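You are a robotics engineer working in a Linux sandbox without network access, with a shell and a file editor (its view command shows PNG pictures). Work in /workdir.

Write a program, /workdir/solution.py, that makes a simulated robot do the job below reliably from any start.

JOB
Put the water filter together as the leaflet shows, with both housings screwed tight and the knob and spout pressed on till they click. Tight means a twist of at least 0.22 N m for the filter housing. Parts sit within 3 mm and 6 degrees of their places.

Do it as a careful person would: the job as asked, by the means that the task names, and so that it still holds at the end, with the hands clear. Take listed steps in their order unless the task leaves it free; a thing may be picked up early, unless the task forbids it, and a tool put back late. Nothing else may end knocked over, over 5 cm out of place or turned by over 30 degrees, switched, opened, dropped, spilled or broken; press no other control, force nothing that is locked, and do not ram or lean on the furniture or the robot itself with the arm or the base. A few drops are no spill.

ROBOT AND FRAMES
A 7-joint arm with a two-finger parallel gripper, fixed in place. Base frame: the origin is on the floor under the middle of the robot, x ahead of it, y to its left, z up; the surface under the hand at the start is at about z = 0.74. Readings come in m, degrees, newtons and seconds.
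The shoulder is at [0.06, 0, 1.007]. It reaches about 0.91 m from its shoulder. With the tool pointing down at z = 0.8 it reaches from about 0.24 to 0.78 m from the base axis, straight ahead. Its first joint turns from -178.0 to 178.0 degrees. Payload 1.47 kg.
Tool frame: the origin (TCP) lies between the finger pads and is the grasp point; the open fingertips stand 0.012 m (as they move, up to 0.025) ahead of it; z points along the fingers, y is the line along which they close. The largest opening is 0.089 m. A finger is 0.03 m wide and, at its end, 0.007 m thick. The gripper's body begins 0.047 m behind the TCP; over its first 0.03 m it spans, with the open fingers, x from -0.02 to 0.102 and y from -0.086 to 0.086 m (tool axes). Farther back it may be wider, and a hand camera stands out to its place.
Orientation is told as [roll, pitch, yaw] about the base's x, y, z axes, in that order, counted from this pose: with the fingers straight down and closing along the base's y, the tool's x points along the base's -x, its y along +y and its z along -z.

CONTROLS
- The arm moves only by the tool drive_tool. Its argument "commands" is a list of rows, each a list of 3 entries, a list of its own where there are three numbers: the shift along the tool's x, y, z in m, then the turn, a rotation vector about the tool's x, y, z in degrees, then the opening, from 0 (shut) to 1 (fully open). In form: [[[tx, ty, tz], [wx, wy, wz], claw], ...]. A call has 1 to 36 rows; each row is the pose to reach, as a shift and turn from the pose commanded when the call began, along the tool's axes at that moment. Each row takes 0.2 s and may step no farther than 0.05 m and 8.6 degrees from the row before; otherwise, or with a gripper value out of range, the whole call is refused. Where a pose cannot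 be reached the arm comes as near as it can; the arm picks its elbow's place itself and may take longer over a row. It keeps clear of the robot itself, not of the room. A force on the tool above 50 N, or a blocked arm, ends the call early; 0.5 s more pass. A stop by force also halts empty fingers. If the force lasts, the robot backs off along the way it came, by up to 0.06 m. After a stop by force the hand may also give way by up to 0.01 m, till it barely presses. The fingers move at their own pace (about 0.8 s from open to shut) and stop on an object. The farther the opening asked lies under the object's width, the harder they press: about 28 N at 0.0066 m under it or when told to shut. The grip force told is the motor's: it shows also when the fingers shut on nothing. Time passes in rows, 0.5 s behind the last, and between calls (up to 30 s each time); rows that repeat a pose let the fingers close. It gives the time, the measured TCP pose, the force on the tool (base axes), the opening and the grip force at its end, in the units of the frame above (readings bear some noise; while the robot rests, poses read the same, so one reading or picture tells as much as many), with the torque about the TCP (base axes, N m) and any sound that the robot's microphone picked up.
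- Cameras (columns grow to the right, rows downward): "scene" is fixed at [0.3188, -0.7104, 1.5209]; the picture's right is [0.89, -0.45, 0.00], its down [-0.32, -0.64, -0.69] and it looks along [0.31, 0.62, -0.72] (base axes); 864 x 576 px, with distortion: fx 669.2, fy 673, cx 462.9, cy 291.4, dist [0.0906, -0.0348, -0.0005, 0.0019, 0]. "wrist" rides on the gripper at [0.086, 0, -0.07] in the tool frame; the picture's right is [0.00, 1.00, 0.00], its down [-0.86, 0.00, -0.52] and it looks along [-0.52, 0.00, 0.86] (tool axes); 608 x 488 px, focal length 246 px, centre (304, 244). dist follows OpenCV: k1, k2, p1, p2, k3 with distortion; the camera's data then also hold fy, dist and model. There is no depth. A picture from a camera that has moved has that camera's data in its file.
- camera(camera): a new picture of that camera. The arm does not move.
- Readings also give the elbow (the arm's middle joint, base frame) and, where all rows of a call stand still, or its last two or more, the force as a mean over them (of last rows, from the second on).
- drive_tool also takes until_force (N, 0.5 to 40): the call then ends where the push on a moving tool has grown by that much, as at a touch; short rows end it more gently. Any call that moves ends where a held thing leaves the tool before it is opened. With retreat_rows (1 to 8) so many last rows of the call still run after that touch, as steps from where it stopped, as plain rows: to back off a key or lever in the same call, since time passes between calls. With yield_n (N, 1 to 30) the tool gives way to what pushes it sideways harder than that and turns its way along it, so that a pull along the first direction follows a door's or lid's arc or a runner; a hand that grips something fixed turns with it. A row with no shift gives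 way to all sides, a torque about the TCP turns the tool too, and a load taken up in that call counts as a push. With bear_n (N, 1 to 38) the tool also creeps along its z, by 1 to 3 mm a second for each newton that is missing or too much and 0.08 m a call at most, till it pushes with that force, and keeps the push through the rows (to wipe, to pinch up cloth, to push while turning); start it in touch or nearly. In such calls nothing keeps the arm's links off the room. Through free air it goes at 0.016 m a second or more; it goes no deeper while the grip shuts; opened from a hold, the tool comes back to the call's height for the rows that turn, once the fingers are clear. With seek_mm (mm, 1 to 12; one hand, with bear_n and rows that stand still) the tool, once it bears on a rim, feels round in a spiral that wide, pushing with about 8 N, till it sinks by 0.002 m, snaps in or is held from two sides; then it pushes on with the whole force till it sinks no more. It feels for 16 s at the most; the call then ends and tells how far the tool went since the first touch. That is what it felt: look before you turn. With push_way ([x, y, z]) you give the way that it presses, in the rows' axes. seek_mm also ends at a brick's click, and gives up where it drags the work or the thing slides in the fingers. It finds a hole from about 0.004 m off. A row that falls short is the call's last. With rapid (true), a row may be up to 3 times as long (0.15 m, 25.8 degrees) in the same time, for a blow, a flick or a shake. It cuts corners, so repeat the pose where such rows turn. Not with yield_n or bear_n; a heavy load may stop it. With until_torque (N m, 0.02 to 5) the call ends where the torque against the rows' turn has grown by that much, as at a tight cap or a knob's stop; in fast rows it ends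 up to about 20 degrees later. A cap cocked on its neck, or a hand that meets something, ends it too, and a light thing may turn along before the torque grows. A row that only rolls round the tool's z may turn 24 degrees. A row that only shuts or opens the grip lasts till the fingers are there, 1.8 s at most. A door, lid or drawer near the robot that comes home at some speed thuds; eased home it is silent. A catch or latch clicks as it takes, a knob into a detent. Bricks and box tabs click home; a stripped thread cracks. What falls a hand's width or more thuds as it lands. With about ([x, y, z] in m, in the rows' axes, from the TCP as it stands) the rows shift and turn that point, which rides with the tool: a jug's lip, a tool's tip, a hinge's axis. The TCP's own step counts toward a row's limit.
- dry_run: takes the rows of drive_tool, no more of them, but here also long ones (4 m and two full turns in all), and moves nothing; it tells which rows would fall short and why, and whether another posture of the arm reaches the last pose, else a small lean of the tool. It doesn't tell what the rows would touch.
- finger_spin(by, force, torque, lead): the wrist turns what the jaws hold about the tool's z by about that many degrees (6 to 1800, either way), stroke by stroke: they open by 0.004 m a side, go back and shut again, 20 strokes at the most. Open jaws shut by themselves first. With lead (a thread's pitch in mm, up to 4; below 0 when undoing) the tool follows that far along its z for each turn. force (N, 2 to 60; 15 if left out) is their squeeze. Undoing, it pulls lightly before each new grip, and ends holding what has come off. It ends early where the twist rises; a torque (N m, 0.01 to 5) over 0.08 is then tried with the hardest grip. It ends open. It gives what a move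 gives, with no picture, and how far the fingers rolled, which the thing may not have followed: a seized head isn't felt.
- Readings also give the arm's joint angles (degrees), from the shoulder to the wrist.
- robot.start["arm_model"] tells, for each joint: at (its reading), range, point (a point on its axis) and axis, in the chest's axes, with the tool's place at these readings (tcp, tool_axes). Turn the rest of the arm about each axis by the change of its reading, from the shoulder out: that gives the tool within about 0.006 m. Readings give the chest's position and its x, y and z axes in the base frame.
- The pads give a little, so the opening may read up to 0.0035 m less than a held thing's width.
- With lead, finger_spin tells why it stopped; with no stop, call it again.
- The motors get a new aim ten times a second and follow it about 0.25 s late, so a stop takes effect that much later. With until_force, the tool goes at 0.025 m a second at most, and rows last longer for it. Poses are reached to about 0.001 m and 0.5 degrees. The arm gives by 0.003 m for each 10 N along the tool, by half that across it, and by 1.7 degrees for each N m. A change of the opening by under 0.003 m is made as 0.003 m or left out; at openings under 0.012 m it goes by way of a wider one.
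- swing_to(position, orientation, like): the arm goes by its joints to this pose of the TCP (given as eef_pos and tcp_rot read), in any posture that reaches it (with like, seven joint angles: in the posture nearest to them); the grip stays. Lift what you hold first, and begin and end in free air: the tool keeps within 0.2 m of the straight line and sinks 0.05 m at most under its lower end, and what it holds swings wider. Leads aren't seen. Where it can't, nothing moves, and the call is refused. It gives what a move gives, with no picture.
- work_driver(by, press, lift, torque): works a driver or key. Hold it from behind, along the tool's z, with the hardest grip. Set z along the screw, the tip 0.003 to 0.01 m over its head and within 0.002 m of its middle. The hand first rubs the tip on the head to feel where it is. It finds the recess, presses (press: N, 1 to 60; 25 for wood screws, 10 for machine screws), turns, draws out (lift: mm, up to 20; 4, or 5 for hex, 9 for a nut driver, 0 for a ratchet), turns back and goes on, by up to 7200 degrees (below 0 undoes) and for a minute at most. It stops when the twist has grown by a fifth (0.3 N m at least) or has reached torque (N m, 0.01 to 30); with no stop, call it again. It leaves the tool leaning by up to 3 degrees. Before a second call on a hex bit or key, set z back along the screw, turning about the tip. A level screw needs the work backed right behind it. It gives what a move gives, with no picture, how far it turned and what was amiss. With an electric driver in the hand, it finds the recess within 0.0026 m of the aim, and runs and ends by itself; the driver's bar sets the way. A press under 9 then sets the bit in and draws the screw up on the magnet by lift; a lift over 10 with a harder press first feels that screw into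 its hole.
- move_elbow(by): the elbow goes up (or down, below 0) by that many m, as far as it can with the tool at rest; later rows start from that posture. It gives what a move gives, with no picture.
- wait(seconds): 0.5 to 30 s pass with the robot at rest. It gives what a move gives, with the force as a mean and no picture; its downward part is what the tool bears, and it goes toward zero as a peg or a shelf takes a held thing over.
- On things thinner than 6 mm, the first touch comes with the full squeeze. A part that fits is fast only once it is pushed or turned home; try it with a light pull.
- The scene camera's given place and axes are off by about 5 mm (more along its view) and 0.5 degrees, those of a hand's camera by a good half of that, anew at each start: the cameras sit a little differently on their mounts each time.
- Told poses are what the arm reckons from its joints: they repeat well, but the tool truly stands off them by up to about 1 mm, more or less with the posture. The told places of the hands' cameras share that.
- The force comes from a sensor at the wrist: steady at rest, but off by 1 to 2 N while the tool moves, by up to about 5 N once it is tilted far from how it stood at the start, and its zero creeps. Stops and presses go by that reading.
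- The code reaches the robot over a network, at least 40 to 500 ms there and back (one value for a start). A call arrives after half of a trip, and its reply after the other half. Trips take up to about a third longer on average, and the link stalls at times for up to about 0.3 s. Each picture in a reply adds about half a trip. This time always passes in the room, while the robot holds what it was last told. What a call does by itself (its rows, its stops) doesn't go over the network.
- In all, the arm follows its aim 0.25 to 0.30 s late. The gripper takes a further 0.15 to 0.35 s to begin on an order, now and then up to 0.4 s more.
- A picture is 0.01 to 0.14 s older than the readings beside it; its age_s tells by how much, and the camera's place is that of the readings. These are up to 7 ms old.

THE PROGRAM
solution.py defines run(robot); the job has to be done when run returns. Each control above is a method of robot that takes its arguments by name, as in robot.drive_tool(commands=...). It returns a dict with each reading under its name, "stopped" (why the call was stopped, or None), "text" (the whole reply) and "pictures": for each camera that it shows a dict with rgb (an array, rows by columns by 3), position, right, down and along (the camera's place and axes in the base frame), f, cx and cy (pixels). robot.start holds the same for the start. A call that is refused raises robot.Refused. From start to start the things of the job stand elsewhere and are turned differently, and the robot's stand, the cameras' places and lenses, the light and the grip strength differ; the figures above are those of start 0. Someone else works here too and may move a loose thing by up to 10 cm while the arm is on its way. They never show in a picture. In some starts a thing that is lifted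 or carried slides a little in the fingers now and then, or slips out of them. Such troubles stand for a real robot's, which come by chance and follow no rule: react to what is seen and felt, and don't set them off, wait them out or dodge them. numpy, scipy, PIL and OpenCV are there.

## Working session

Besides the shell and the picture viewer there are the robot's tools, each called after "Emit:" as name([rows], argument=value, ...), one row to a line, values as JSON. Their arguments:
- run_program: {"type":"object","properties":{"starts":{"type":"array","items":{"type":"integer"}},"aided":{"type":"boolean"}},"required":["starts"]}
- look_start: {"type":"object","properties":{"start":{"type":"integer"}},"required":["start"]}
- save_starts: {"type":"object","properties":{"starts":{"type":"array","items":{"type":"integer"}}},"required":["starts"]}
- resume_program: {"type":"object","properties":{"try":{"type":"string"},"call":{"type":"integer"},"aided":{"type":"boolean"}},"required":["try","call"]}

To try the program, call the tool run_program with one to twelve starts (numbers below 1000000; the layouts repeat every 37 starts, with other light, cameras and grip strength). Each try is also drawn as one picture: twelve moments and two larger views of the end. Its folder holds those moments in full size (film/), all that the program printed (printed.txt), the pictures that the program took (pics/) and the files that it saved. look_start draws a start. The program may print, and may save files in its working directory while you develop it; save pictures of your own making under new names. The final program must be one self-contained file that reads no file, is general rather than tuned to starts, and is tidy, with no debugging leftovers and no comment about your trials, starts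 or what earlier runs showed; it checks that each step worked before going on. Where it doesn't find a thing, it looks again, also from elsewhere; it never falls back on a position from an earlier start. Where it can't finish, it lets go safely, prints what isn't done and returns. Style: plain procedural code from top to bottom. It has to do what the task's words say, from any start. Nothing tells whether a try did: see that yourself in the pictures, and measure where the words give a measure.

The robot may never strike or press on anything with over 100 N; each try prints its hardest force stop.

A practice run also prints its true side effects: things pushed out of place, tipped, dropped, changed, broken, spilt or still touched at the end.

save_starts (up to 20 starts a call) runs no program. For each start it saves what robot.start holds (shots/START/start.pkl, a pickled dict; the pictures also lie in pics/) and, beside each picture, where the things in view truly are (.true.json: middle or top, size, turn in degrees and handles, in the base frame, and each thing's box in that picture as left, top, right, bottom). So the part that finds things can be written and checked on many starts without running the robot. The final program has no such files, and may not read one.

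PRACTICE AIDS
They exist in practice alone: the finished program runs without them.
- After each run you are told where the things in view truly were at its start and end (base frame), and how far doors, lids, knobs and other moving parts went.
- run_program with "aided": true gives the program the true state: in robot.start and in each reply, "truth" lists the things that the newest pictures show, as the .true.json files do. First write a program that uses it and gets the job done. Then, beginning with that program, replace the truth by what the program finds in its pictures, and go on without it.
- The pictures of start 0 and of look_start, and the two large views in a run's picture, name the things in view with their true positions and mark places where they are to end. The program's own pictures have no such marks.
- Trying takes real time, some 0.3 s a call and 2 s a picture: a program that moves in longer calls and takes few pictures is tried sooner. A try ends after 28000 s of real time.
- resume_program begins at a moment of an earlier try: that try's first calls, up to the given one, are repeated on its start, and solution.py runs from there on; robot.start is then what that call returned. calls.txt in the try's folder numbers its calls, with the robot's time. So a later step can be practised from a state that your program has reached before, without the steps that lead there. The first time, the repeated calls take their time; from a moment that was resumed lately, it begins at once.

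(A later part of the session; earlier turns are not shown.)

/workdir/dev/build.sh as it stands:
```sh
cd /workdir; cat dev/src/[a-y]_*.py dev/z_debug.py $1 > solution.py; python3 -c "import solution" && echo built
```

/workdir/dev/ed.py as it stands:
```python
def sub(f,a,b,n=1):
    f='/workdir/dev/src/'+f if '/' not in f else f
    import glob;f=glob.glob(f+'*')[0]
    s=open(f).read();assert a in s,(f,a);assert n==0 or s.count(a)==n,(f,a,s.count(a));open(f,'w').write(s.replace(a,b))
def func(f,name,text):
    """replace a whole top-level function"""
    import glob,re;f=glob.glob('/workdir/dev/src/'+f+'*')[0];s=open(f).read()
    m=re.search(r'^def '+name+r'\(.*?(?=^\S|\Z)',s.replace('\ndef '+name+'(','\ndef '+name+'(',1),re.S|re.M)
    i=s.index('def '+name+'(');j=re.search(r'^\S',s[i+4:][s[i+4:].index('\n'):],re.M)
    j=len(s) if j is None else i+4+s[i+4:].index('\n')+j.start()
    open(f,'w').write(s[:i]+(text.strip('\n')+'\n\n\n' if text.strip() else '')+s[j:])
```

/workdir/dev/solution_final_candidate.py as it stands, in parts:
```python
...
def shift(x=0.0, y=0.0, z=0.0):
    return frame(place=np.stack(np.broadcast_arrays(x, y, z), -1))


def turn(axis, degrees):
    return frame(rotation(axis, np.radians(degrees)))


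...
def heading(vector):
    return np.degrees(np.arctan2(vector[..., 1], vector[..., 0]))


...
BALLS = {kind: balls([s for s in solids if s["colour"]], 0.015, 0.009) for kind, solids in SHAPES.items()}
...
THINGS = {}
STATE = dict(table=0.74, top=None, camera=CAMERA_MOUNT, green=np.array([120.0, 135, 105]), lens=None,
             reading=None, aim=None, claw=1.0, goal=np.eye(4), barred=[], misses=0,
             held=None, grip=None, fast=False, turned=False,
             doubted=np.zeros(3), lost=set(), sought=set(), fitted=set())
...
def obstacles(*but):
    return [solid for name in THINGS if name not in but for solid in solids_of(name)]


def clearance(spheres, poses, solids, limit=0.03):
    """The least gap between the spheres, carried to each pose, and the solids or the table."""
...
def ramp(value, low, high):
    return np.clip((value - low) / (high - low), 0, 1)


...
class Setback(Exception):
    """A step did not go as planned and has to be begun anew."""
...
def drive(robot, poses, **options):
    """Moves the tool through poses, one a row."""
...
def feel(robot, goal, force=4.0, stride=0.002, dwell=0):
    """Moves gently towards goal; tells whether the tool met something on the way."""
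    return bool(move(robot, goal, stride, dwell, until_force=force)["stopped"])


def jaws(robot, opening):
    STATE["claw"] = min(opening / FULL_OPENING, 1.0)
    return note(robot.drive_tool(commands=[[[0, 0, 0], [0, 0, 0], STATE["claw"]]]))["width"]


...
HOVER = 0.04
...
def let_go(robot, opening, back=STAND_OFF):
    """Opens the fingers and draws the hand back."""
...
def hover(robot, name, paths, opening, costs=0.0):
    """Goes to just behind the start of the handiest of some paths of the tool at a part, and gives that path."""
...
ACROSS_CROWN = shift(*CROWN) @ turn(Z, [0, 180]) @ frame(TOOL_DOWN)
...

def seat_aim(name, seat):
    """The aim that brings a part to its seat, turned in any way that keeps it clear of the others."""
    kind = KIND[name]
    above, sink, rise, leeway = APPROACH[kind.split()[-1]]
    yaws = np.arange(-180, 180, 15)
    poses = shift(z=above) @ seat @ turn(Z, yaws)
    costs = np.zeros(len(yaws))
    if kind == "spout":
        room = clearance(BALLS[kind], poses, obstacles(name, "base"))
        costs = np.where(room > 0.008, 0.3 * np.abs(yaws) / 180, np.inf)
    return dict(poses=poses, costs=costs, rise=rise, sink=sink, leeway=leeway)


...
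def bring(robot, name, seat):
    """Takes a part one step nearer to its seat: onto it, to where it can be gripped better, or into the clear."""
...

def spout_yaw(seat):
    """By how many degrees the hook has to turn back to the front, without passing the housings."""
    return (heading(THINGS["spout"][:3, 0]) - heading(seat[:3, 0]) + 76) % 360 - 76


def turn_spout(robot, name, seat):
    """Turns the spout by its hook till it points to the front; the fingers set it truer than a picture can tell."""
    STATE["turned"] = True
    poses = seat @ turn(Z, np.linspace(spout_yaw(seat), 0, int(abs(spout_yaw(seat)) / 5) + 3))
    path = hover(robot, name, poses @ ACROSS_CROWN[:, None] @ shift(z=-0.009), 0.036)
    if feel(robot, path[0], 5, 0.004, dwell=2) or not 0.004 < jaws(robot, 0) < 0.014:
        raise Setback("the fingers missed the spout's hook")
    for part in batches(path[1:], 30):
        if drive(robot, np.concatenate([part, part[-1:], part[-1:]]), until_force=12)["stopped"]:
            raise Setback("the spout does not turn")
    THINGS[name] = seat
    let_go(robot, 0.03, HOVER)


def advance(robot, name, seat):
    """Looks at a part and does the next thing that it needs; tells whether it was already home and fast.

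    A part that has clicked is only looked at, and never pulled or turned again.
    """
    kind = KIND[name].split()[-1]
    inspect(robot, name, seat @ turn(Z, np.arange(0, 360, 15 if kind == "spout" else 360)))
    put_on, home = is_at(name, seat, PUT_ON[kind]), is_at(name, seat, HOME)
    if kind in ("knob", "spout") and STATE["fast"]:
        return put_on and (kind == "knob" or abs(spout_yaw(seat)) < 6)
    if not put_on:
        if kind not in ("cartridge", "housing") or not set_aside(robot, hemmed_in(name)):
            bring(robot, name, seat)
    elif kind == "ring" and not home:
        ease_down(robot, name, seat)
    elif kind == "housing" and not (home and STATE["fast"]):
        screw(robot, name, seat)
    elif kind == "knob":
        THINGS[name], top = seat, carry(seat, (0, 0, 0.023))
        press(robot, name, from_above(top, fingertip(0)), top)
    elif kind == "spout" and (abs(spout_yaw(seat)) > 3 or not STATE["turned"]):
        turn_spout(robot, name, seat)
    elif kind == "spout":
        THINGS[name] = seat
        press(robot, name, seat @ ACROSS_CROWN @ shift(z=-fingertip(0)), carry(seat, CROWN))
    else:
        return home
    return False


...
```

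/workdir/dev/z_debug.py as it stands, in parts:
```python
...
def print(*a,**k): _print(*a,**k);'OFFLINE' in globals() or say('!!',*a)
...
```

```bash
cd /workdir; cat > /tmp/e.py <<'EOF'
exec(open('/workdir/dev/ed.py').read())
sub('b_','turned=False','turns=0')
sub('h_','turned=False','turns=0')
sub('i_','not STATE["turned"]','not STATE["turns"]')
sub('i_','''        room = clearance(BALLS[kind], poses, obstacles(name, "base"))
        costs = np.where(room > 0.008, 0.3 * np.abs(yaws) / 180, np.inf)
''','''        room, turning = clearance(BALLS[kind], poses, obstacles(name, "base")), np.abs(way_round(yaws))
        costs = np.where(room > 0.008, turning / 600 + ramp(turning, 100, 200), np.inf)
''')
sub('i_','''def seat_aim(name, seat):''','''def way_round(yaw):
    """By how many degrees the spout's hook has to turn back to the front, without passing the housings."""
    return (yaw + 76) % 360 - 76


def seat_aim(name, seat):''')
func('i_','spout_yaw','''
def spout_yaw(seat):
    return way_round(heading(THINGS["spout"][:3, 0]) - heading(seat[:3, 0]))
''')
func('i_','turn_spout','''
def turn_spout(robot, name, seat):
    """Turns the spout by its hook towards the front, a quarter turn at a time; the fingers also set it true.

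    A spout that does not come round in this way is put in anew.
    """
    STATE["turns"] += 1
    if STATE["turns"] > 6:
        return bring(robot, name, seat)
    yaw = spout_yaw(seat)
    step = min(yaw, 90)
    poses = seat @ turn(Z, np.linspace(yaw, yaw - step, int(abs(step) / 5) + 3))
    path = hover(robot, name, poses @ ACROSS_CROWN[:, None] @ shift(z=-0.009), 0.036)
    if feel(robot, path[0], 5, 0.004, dwell=2) or not 0.004 < jaws(robot, 0) < 0.014:
        raise Setback("the fingers missed the spout's hook")
    if drive(robot, [*path[1:], path[-1], path[-1]], until_force=12)["stopped"]:
        raise Setback("the spout does not turn")
    THINGS[name] = poses[-1]
    let_go(robot, 0.03, HOVER)
''')
EOF
python3 /tmp/e.py; awk 'length>120{print FILENAME": "FNR": "length}' dev/src/*.py; bash dev/build.sh; awk '$2>660 && $2<830 {printf "%s:%s:%s ", $1,int($2),substr($4,1,2)}' runs/058_start167/calls.txt; echo; grep -n finger runs/058_start167/calls.txt | tr '\n' ' '; awk '$1>1090 || 1 {print}' runs/058_start166/calls.txt | awk '$2>1290 && $2<1420 {printf "%s:%s:%s ", $1,int($2),substr($4,1,2)}'
```

```text
built
324:671:fi 325:672:wa 326:674:dr 327:675:dr 328:677:dr 329:679:sw 330:680:wa 331:680:ca 332:682:sw 333:683:sw 334:684:wa 335:685:ca 336:687:dr 337:690:sw 338:692:sw 339:693:wa 340:693:ca 341:695:sw 342:697:wa 343:697:ca 344:702:dr 345:704:sw 346:706:sw 347:707:wa 348:707:ca 349:708:dr 350:711:dr 351:713:dr 352:716:dr 353:717:wa 354:717:ca 355:721:dr 356:724:dr 357:727:dr 358:729:wa 359:729:ca 360:730:dr 361:731:dr 362:736:dr 363:741:dr 364:742:wa 365:745:dr 366:746:wa 367:746:ca 368:778:wa 369:781:dr 370:782:wa 371:782:ca 372:786:dr 373:789:sw 374:791:dr 375:793:sw 376:794:sw 377:795:sw 378:798:dr 379:799:wa 380:799:ca 381:801:dr 382:802:dr 383:806:dr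 384:812:dr 385:814:dr 386:816:dr 387:817:dr 388:819:sw 389:821:sw 390:823:sw 391:824:wa 392:825:ca 393:827:sw 394:828:sw 395:829:sw 
322:322 615.8 s finger_spin 323:323 658.9 s finger_spin 324:324 671.4 s finger_spin 402:402 882.5 s finger_spin 403:403 931.9 s finger_spin 404:404 944.8 s finger_spin 663:1292:sw 664:1295:sw 665:1298:sw 666:1299:sw 667:1300:wa 668:1300:ca 669:1301:dr 670:1305:dr 671:1307:dr 672:1309:dr 673:1310:wa 674:1310:ca 675:1314:dr 676:1315:sw 677:1318:dr 678:1319:wa 679:1319:ca 680:1320:dr 681:1321:dr 682:1323:dr 683:1326:dr 684:1327:dr 685:1328:wa 686:1329:dr 687:1332:dr 688:1333:dr 689:1334:wa 690:1335:dr 691:1338:dr 692:1339:dr 693:1340:wa 694:1341:dr 695:1343:dr 696:1345:dr 697:1346:wa 698:1347:dr 699:1349:dr 700:1350:dr 701:1351:wa 702:1352:dr 703:1355:dr 704:1356:dr 705:1357:wa 706:1358:dr 707:1361:dr 708:1362:dr 709:1363:wa 710:1364:dr 711:1366:dr 712:1367:dr 713:1369:wa 714:1369:dr 715:1372:dr 716:1373:dr 717:1374:wa 718:1375:dr 719:1378:dr 720:1379:dr 721:1380:wa 722:1381:dr 723:1384:dr 724:1385:dr 725:1386:wa 726:1387:dr 727:1389:dr 728:1390:dr 729:1391:wa 730:1392:dr 731:1395:dr 732:1396:dr 733:1397:wa 734:1398:dr 735:1401:dr 736:1402:dr 737:1403:wa 738:1404:dr 739:1406:dr 740:1408:dr 741:1409:wa 742:1410:dr 743:1412:dr 744:1413:dr 745:1414:wa 746:1416:dr 747:1419:dr 
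```

View /workdir/runs/058_start167/film.png

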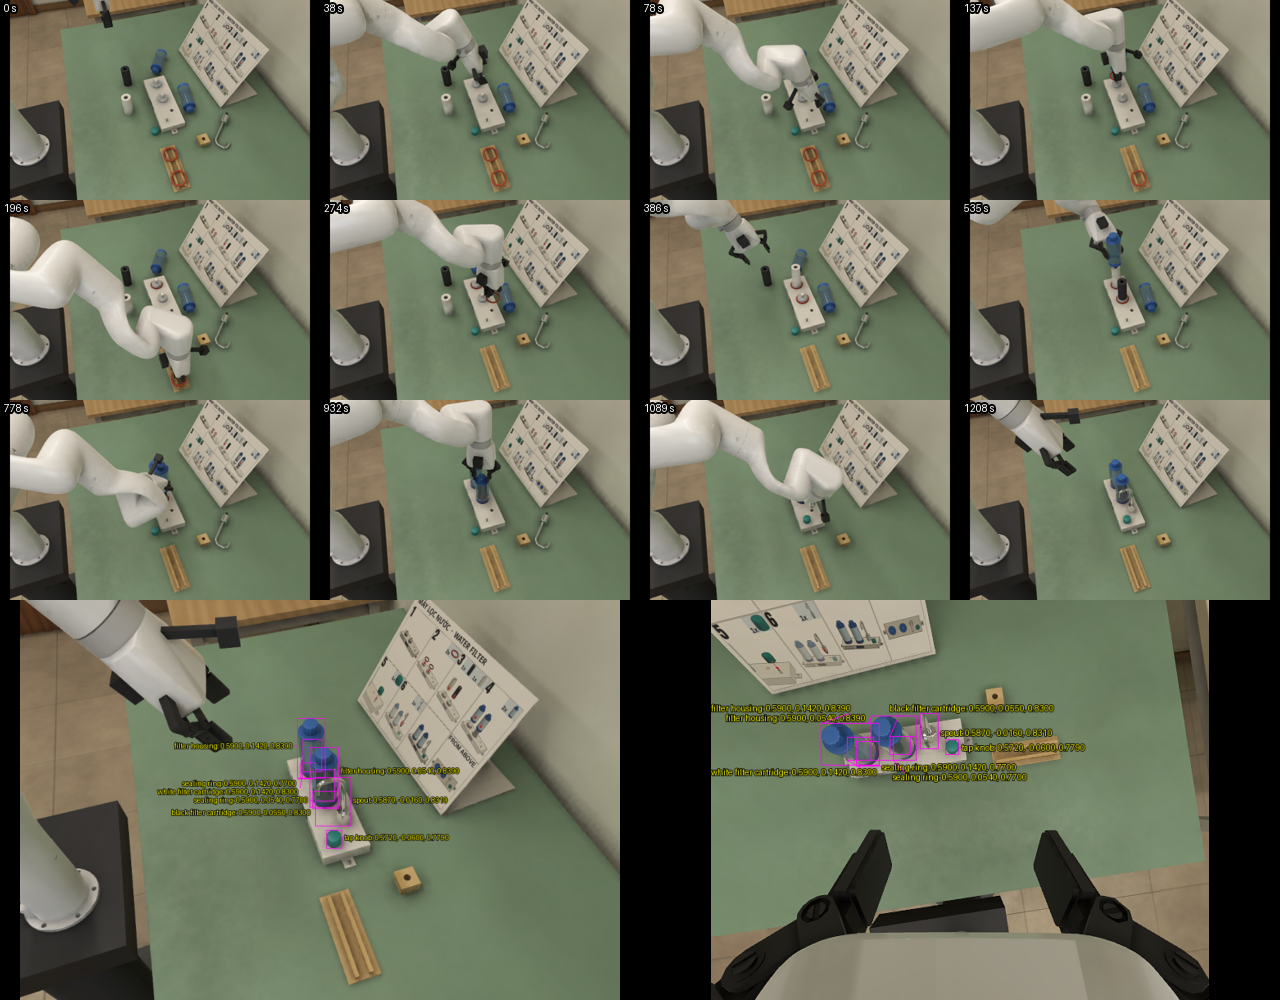

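```bash
cd /workdir; cat > solution.py <<'EOF'
import cv2, numpy as np
def run(robot):
    print(robot.start['text'][:700])
    a=[robot.camera(camera=c)['pictures'][c]['rgb'][...,::-1] for c in ('scene','wrist')]
    cv2.imwrite('probe.png', np.hstack([a[0][:488,100:700],a[1]]))
EOF
```

```text
(no output)
```

Emit:
resume_program(try="058_start167", call=363, aided=true)

```text
start 167: the program ran to its end; ended at 742 s after 2 calls; force stops 1, the hardest at 50 N; side effects: wf housing0 is still touched; picture: runs/059_start167/film.png
truly, at the start (base frame, m): sealing ring middle [0.54, -0.195, 0.754], turned -90.0 degrees; white filter cartridge middle [0.439, 0.057, 0.787], turned -62.0 degrees; sealing ring middle [0.539, -0.288, 0.754], turned -90.0 degrees; black filter cartridge middle [0.47, 0.218, 0.787], turned -96.0 degrees; filter housing middle [0.69, 0.022, 0.768], turned 34.0 degrees; filter housing middle [0.642, 0.282, 0.768], turned 59.0 degrees; spout middle [0.782, -0.166, 0.751], turned -98.0 degrees; tap knob middle [0.515, -0.079, 0.751], turned 143.0 degrees
truly, at the end (base frame, m): white filter cartridge middle [0.59, 0.142, 0.83], turned -57.0 degrees; sealing ring middle [0.59, 0.054, 0.77], turned 169.0 degrees; black filter cartridge middle [0.59, 0.055, 0.83], turned -96.0 degrees; filter housing middle [0.59, 0.054, 0.848], turned -152.0 degrees; filter housing middle [0.59, 0.142, 0.839], turned 108.0 degrees; spout middle [0.782, -0.166, 0.751], turned -98.0 degrees; tap knob middle [0.515, -0.079, 0.751], turned 143.0 degrees; leaflet middle [0.894, 0.163, 0.873], turned -85.0 degrees
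time_s: 741.2
eef_pos: [0.5793, 0.0438, 0.8332]
tcp_rot: [-1.4, 49.5, -135.9]
force: [-1.2, -3.0, -1.4]
moment: [-0.02, 0.26, -0.01]
width: 0.0545
finger_force: 27.5
joint angles: [-22.1, 33.1, 1.2, 122.1, -90.5, -43.8, 34.7]
elbow: [0.249, -0.076, 1.2241]
joints allow a turn about the tool's z of: [140.0, -280.0]
chest position: [-0.0002, -0.0001, 1.007]
chest axes: [[1.0, 0.0, 0.0], [0.0, 1.0, 0.0001], [0.0, -0.0001, 1.0]]
stops so far: 1, the hardest at 50 N
stopped in row 21: the force on the tool passed its limit at 50 N (the readings are from after the stop); the commanded pose is now the measured one
```

```bash
cd /workdir; cat dev/src/[a-y]_*.py > solution.py; cp runs/059_start167/probe.png /tmp/a.png
```

```text
(no output)
```

View /tmp/a.png

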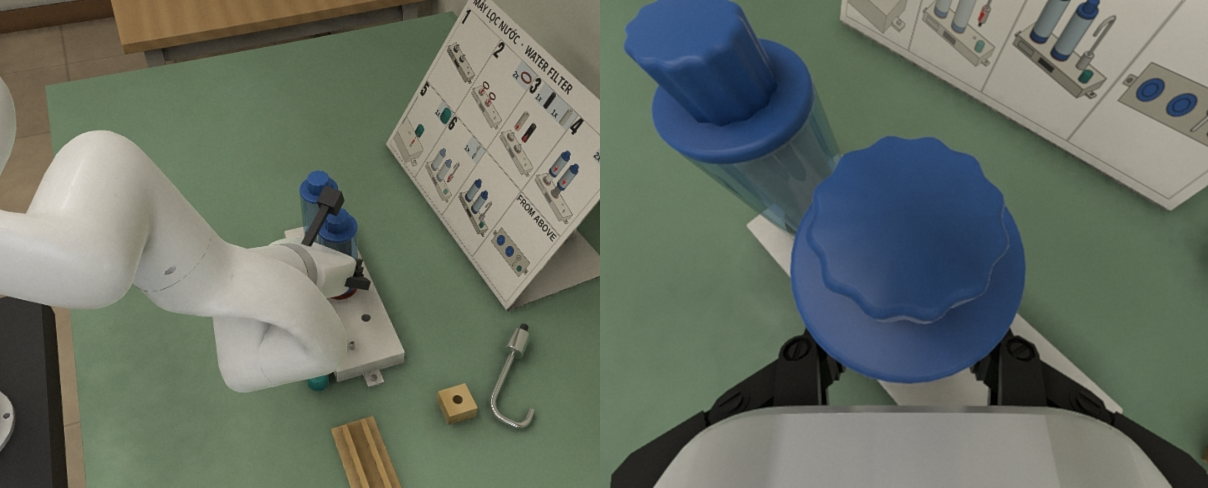

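```bash
cd /workdir; ls; cat dev/src/[a-y]_*.py | diff - solution.py && echo same; wc solution.py; awk 'length>120' solution.py | wc -l; python3 -c "import ast;ast.parse(open('solution.py').read())"
```

```text
dev
pics
runs
shots
solution.py
start0
same
 1886 11943 92112 solution.py
0
```

```bash
cd /workdir; cat dev/src/i_*.py
```

```text
# ---------------------------------------------------------------- the job

STEPS = [("outer ring", "ring", OUTER_BOSS, 0), ("inner ring", "ring", INNER_BOSS, 0),
         ("white cartridge", "white cartridge", OUTER_BOSS, 14.5),
         ("black cartridge", "black cartridge", INNER_BOSS, 14.5),
         ("outer housing", "housing", OUTER_BOSS, 3.5), ("inner housing", "housing", INNER_BOSS, 3.5),
         ("knob", "knob", STEM, 0), ("spout", "spout", SPOUT_HOLE, -15.5)]
TIGHT = 0.3
CROWN = np.array([0.026, 0, 0.1555])
ACROSS_CROWN = shift(*CROWN) @ turn(Z, [0, 180]) @ frame(TOOL_DOWN)

# Per part: the height over its seat for which the grip is planned, how far it may sink from there,
# the height over that from which it is lowered, and how much too high it may come to rest.
APPROACH = dict(ring=(0.042, 0.0145, 0.015, 0.02), cartridge=(0.0, 0.0, 0.045, 0.012),
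                housing=(0.009, 0.0, 0.125, 0.025), knob=(0.002, 0.0, 0.035, 0.007), spout=(0.002, 0.0, 0.04, 0.007))

# How far a part may be off its seat (aside and above in mm, lean in degrees): once put on, and in the end.
# A seat centres the part that is down on it, so the limit aside leaves room for the error of the measurement.
PUT_ON = dict(ring=(13, 15, 35), cartridge=(5, 2.5, 4), housing=(5, 14, 6), knob=(6, 7, 10), spout=(12, 7, 9))
HOME = (5, 2.8, 5)


def is_at(name, seat, limits):
    """Whether a part is within these limits of its seat."""
    middle = MIDDLE[KIND[name]] * UP
    offset = (carry(THINGS[name], middle) - carry(seat, middle)) / MM
    lean = angle_between(THINGS[name][:3, 2], UP)
    return norm(offset[:2]) < limits[0] and -6 < offset[2] < limits[1] and lean < limits[2]


def way_round(yaw):
    """By how many degrees the spout's hook has to turn back to the front, without passing the housings."""
    return (yaw + 76) % 360 - 76


def seat_aim(name, seat):
    """The aim that brings a part to its seat, turned in any way that keeps it clear of the others."""
    kind = KIND[name]
    above, sink, rise, leeway = APPROACH[kind.split()[-1]]
    yaws = np.arange(-180, 180, 15)
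    poses = shift(z=above) @ seat @ turn(Z, yaws)
    costs = np.zeros(len(yaws))
    if kind == "spout":
        room, turning = clearance(BALLS[kind], poses, obstacles(name, "base")), np.abs(way_round(yaws))
        costs = np.where(room > 0.008, turning / 600 + ramp(turning, 100, 200), np.inf)
    return dict(poses=poses, costs=costs, rise=rise, sink=sink, leeway=leeway)


def from_above(point, ahead):
    """Upright tool poses, turned in all ways, that have point that far ahead of the TCP."""
    return shift(*point) @ turn(Z, np.arange(0, 360, 15)) @ frame(TOOL_DOWN) @ shift(z=-ahead)


def bring(robot, name, seat):
    """Takes a part one step nearer to its seat: onto it, to where it can be gripped better, or into the clear."""
    aims = [seat_aim(name, seat)] + spare_aims(name, carry(THINGS["base"], (-0.2, 0, 0)))
    if STATE["held"]:
        put_down(robot, aims)
    elif STATE["misses"] > 1:
        shove(robot, name)
    elif not set_aside(robot, pinned(name)):
        plan = first_plan(name, aims)
        if plan:
            pick(robot, name, plan)
            put_down(robot, aims)
        elif not set_aside(robot, in_the_way(name, aims)):
            shove(robot, name)


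def set_aside(robot, names):
    """Moves the first of some parts that can be gripped to a free spot; tells whether there was one."""
    for name in names:
        inspect(robot, name)
        aims = spare_aims(name, middle_of(name))
        plan = None if pinned(name) else first_plan(name, aims)
        if plan:
            pick(robot, name, plan)
            put_down(robot, aims)
            return True
    return False


def ease_down(robot, name, seat):
    """Presses a ring that hangs askew on its boss down with the fingertips, one on each side."""
    yaws = heading(THINGS[name][:3, 2]) + np.array([90, -90, 70, -70, 110, -110]) + RANDOM.uniform(-10, 10)
    tools = shift(*seat[:3, 3]) @ turn(Z, yaws) @ frame(TOOL_DOWN) @ shift(z=-fingertip(0.05) - 0.002)
    tool = hover(robot, name, tools[:, None], 0.05)[0]
    for opening in (0.043, 0.049):
        move(robot, shift(z=0.024) @ tool, 0.01)
        jaws(robot, opening)
        feel(robot, tool, 6, 0.002, dwell=2)
    move(robot, shift(z=HOVER) @ tool, 0.01)


def screw(robot, name, seat):
    """Turns a housing by its top till the twist rises; one that got tight too early is loosened instead.

    A housing that is down but not tight may have dropped past its thread: it is lifted and set on again.
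    """
    top = np.r_[seat[:2, 3], THINGS[name][2, 3] + 0.1355]
    tool = hover(robot, name, from_above(top, 0.0075)[:, None], 0.05)[0]
    if feel(robot, tool, 5, 0.004, dwell=2):
        raise Setback(f"the hand met something over the {name}")
    if STATE["fast"]:
        note(robot.finger_spin(by=-540, force=40, lead=-3))
        STATE["fast"] = False
    else:
        if is_at(name, seat, HOME):
            jaws(robot, 0)
            feel(robot, shift(z=0.012) @ tool, 8, 0.001)
            feel(robot, tool, 4, 0.0005, dwell=2)
        for _ in range(3):
            if not STATE["fast"]:
                reply = note(robot.finger_spin(by=540, force=15, torque=TIGHT, lead=3))
                STATE["fast"] = "torque asked for" in (reply["stopped"] or "")
    rest(robot)
    let_go(robot, 0.05, HOVER)


def spout_yaw(seat):
    return way_round(heading(THINGS["spout"][:3, 0]) - heading(seat[:3, 0]))


def turn_spout(robot, name, seat):
    """Turns the spout by its hook towards the front, a quarter turn at a time; the fingers also set it true.

    A spout that does not come round in this way is put in anew.
    """
    STATE["turns"] += 1
    if STATE["turns"] > 6:
        return bring(robot, name, seat)
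    yaw = spout_yaw(seat)
    step = min(yaw, 90)
    poses = seat @ turn(Z, np.linspace(yaw, yaw - step, int(abs(step) / 5) + 3))
    path = hover(robot, name, poses @ ACROSS_CROWN[:, None] @ shift(z=-0.009), 0.036)
    if feel(robot, path[0], 5, 0.004, dwell=2) or not 0.004 < jaws(robot, 0) < 0.014:
        raise Setback("the fingers missed the spout's hook")
    if drive(robot, [*path[1:], path[-1], path[-1]], until_force=12)["stopped"]:
        raise Setback("the spout does not turn")
    THINGS[name] = poses[-1]
    let_go(robot, 0.03, HOVER)


def advance(robot, name, seat):
    """Looks at a part and does the next thing that it needs; tells whether it was already home and fast.

    A part that has clicked is only looked at, and never pulled or turned again.
    """
    kind = KIND[name].split()[-1]
    inspect(robot, name, seat @ turn(Z, np.arange(0, 360, 15 if kind == "spout" else 360)))
    put_on, home = is_at(name, seat, PUT_ON[kind]), is_at(name, seat, HOME)
    if kind in ("knob", "spout") and STATE["fast"]:
        return put_on and (kind == "knob" or abs(spout_yaw(seat)) < 6)
    if not put_on:
        if kind not in ("cartridge", "housing") or not set_aside(robot, hemmed_in(name)):
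            bring(robot, name, seat)
    elif kind == "ring" and not home:
        ease_down(robot, name, seat)
    elif kind == "housing" and not (home and STATE["fast"]):
        screw(robot, name, seat)
    elif kind == "knob":
        THINGS[name], top = seat, carry(seat, (0, 0, 0.023))
        press(robot, name, from_above(top, fingertip(0)), top)
    elif kind == "spout" and (abs(spout_yaw(seat)) > 3 or not STATE["turns"]):
        turn_spout(robot, name, seat)
    elif kind == "spout":
        THINGS[name] = seat
        press(robot, name, seat @ ACROSS_CROWN @ shift(z=-fingertip(0)), carry(seat, CROWN))
    else:
        return home
    return False


def remoteness(name, seat):
    """How far a part is from a seat; one that sits on the other boss, or has not been seen, is farthest."""
    if name not in THINGS:
        return np.inf
    apart = [norm((middle_of(name) - pose[:3, 3])[:2])
             for pose in (seat, seat_pose(OUTER_BOSS, 0), seat_pose(INNER_BOSS, 0))]
    return apart[0] + (min(apart) < 0.02 < apart[0])


def do_step(robot, kind, seat):
    """Brings a part of this kind to its seat and makes it fast; tells whether that worked."""
    names = [name for name in KIND if KIND[name] == kind and name not in STATE["fitted"]]
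    STATE.update(fast=False, barred=[], misses=0)
    patience = 30
    while patience > 0:
        name = min(names, key=lambda name: remoteness(name, seat))
        held = STATE["held"] and STATE["held"][0]
        try:
            if held in names:
                bring(robot, held, seat)
            elif held:
                put_down(robot, spare_aims(held, tool_now()[:3, 3]))
            elif advance(robot, name, seat):
                THINGS[name] = seat
                STATE["fitted"].add(name)
                return True
        except (Setback, robot.Refused) as setback:
            recover(robot, setback)
        patience -= 10 if name in STATE["sought"] & set(missing()) else 1
    return False


def recover(robot, setback):
    """Reports a setback and takes the hand out of it; the place that led to it is avoided for a while."""
    print("trying again:", setback)
    STATE["barred"] = STATE["barred"][-2:] + [STATE["goal"]]
    for _ in range(2):
        try:
            return withdraw(robot)
        except (Setback, robot.Refused) as further:
            print("while drawing back:", further)


def get_bearings(robot):
    """Surveys the table, from other places where that fails; tells whether it worked."""
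    for azimuths, outward in SWEEPS * 2:
        try:
            survey(robot, azimuths, outward)
            return True
        except (Setback, robot.Refused) as setback:
            recover(robot, setback)
    return False


def stand_clear(robot):
    """Puts down what the hand may still hold, if need be right below it, and takes the hand up high."""
    for attempt in range(4):
        try:
            if STATE["held"] and attempt < 2:
                put_down(robot, spare_aims(STATE["held"][0], tool_now()[:3, 3]))
            if STATE["held"]:
                feel(robot, shift(z=STATE["table"] - tool_now()[2, 3]) @ STATE["aim"], 4, 0.005)
                let_go(robot, STATE["grip"][1])
            overview(robot, [heading(tool_now()[:3, 3]) * (1 - attempt / 3)], 0.5)
            return
        except (Setback, robot.Refused) as setback:
            recover(robot, setback)


def run(robot):
    note(robot.start)
    STATE["aim"] = tool_now()
    steps = list(STEPS)
    if get_bearings(robot):
        while steps and do_step(robot, steps[0][1], seat_pose(*steps[0][2:])):
            steps.pop(0)
    stand_clear(robot)
    print("not done: " + ", ".join(step[0] for step in steps) if steps else "the filter is put together")
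```

```bash
cd /workdir; grep -n '"turns"\|turns=' solution.py
```

```text
297:             held=None, grip=None, fast=False, turns=0,
1492:    STATE.update(fast=False, turns=0, misses=0)
1762:    STATE["turns"] += 1
1763:    if STATE["turns"] > 6:
1797:    elif kind == "spout" and (abs(spout_yaw(seat)) > 3 or not STATE["turns"]):
```

Emit:
run_program(starts=[166,203,205])

```text
start 166: the program ran to its end; ended at 1316 s after 697 calls; force stops 0; side effects: none; picture: runs/060_start166/film.png
truly, at the start (base frame, m): sealing ring middle [0.54, 0.105, 0.754], turned -90.0 degrees; white filter cartridge middle [0.672, 0.491, 0.787], turned -56.0 degrees; sealing ring middle [0.54, 0.015, 0.754], turned -90.0 degrees; black filter cartridge middle [0.413, 0.555, 0.787], turned -154.0 degrees; filter housing middle [0.504, 0.376, 0.768], turned -137.0 degrees; filter housing middle [0.762, 0.461, 0.768], turned 118.0 degrees; spout middle [0.52, 0.201, 0.761], turned -177.0 degrees; tap knob middle [0.66, 0.215, 0.751], turned 75.0 degrees
truly, at the end (base frame, m): sealing ring middle [0.59, 0.442, 0.77], turned -90.0 degrees; white filter cartridge middle [0.59, 0.442, 0.83], turned -52.0 degrees; sealing ring middle [0.59, 0.354, 0.77], turned -82.0 degrees; black filter cartridge middle [0.59, 0.354, 0.83], turned -153.0 degrees; filter housing middle [0.59, 0.442, 0.839], turned -157.0 degrees; filter housing middle [0.59, 0.354, 0.839], turned 125.0 degrees; spout middle [0.587, 0.284, 0.831], turned -90.0 degrees; tap knob middle [0.572, 0.24, 0.779], turned 70.0 degrees
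trying again: stopped in row 5: the held thing left the tool; the commanded pose is now the measured one
trying again: stopped in row 7: the held thing left the tool; the commanded pose is now the measured one
the filter is put together

start 203: the program ran to its end; ended at 1125 s after 509 calls; force stops 0; side effects: none; picture: runs/060_start203/film.png
truly, at the start (base frame, m): sealing ring middle [0.54, 0.105, 0.754], turned -90.0 degrees; white filter cartridge middle [0.672, 0.49, 0.787], turned -56.0 degrees; sealing ring middle [0.54, 0.015, 0.754], turned -90.0 degrees; black filter cartridge middle [0.413, 0.555, 0.787], turned -154.0 degrees; filter housing middle [0.504, 0.376, 0.768], turned -137.0 degrees; filter housing middle [0.762, 0.461, 0.768], turned 118.0 degrees; spout middle [0.52, 0.2, 0.761], turned -177.0 degrees; tap knob middle [0.66, 0.215, 0.751], turned 75.0 degrees
truly, at the end (base frame, m): sealing ring middle [0.59, 0.442, 0.77], turned -124.0 degrees; white filter cartridge middle [0.59, 0.442, 0.83], turned -51.0 degrees; sealing ring middle [0.59, 0.354, 0.77], turned -91.0 degrees; black filter cartridge middle [0.591, 0.354, 0.83], turned -154.0 degrees; filter housing middle [0.59, 0.442, 0.839], turned -162.0 degrees; filter housing middle [0.59, 0.354, 0.839], turned 136.0 degrees; spout middle [0.587, 0.284, 0.831], turned -90.0 degrees; tap knob middle [0.572, 0.24, 0.779], turned 63.0 degrees
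the filter is put together

start 205: the program ran to its end; ended at 1086 s after 566 calls; force stops 0; side effects: none; picture: runs/060_start205/film.png
truly, at the start (base frame, m): sealing ring middle [0.315, -0.59, 0.754], turned -135.0 degrees; white filter cartridge middle [0.373, -0.365, 0.787], turned -68.0 degrees; sealing ring middle [0.251, -0.654, 0.754], turned -135.0 degrees; black filter cartridge middle [0.637, -0.267, 0.787], turned 155.0 degrees; filter housing middle [0.487, -0.278, 0.768], turned 32.0 degrees; filter housing middle [0.718, -0.48, 0.768], turned -155.0 degrees; spout middle [0.64, -0.417, 0.751], turned 35.0 degrees; tap knob middle [0.136, -0.539, 0.751], turned 10.0 degrees
truly, at the end (base frame, m): sealing ring middle [0.588, -0.387, 0.77], turned -113.0 degrees; white filter cartridge middle [0.588, -0.388, 0.83], turned -62.0 degrees; sealing ring middle [0.526, -0.45, 0.77], turned -136.0 degrees; black filter cartridge middle [0.526, -0.45, 0.83], turned 160.0 degrees; filter housing middle [0.526, -0.45, 0.839], turned -130.0 degrees; filter housing middle [0.588, -0.387, 0.839], turned 92.0 degrees; spout middle [0.474, -0.497, 0.831], turned -135.0 degrees; tap knob middle [0.433, -0.518, 0.779], turned 15.0 degrees
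the filter is put together
```

View /workdir/runs/060_start166/film.png

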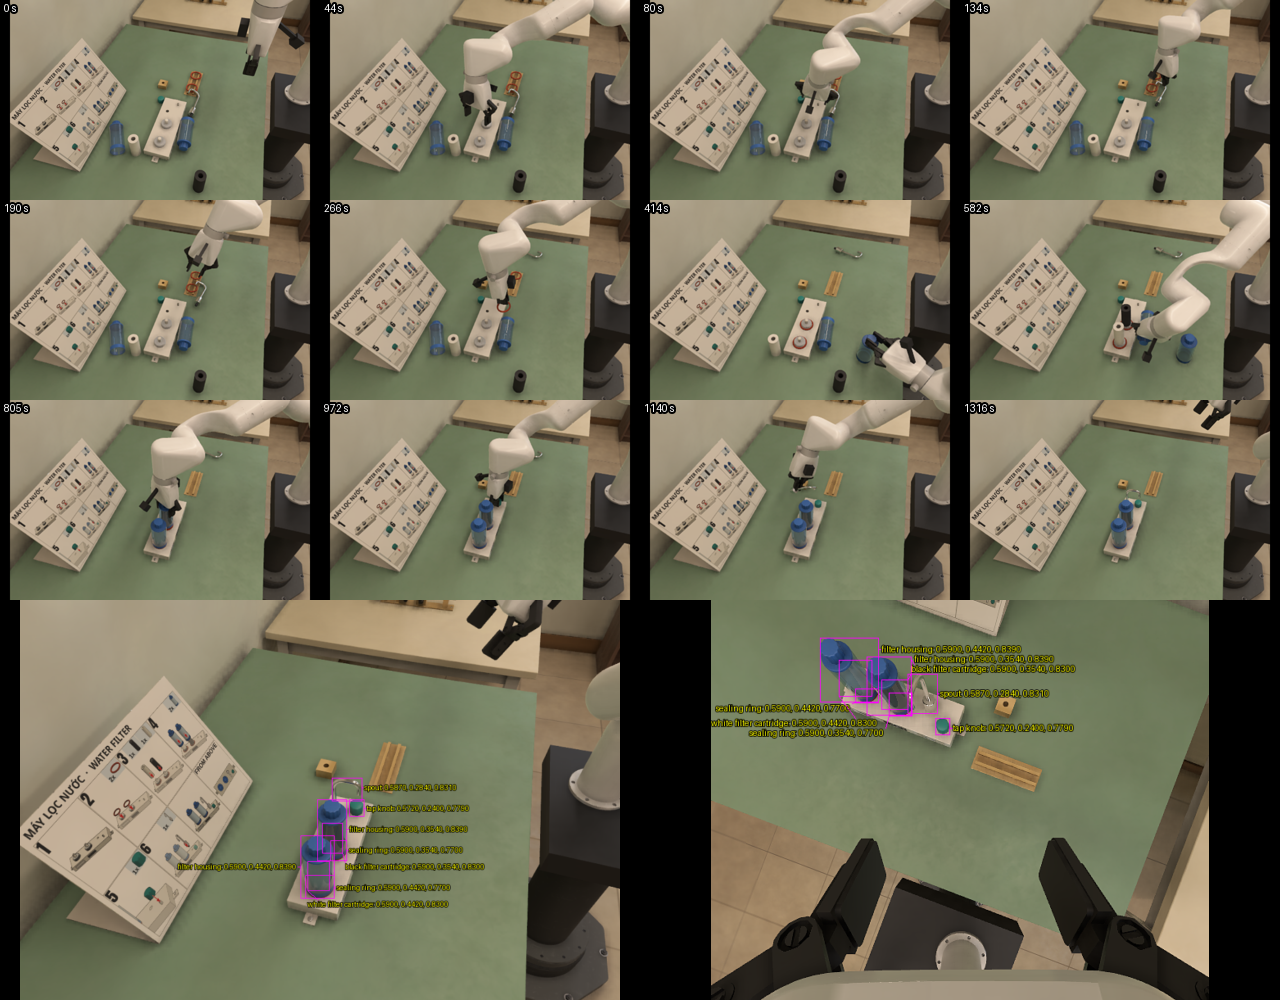

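```bash
cd /workdir; cat dev/src/[a-y]_*.py | diff - solution.py && echo same; cp solution.py dev/solution_quarter_turns.py; ls runs | tail -5; df -h /workdir | tail -1
```

```text
same
058_start170
059_start167
060_start166
060_start203
060_start205
/dev/vda        252G  3.0G   79G   4% /
```

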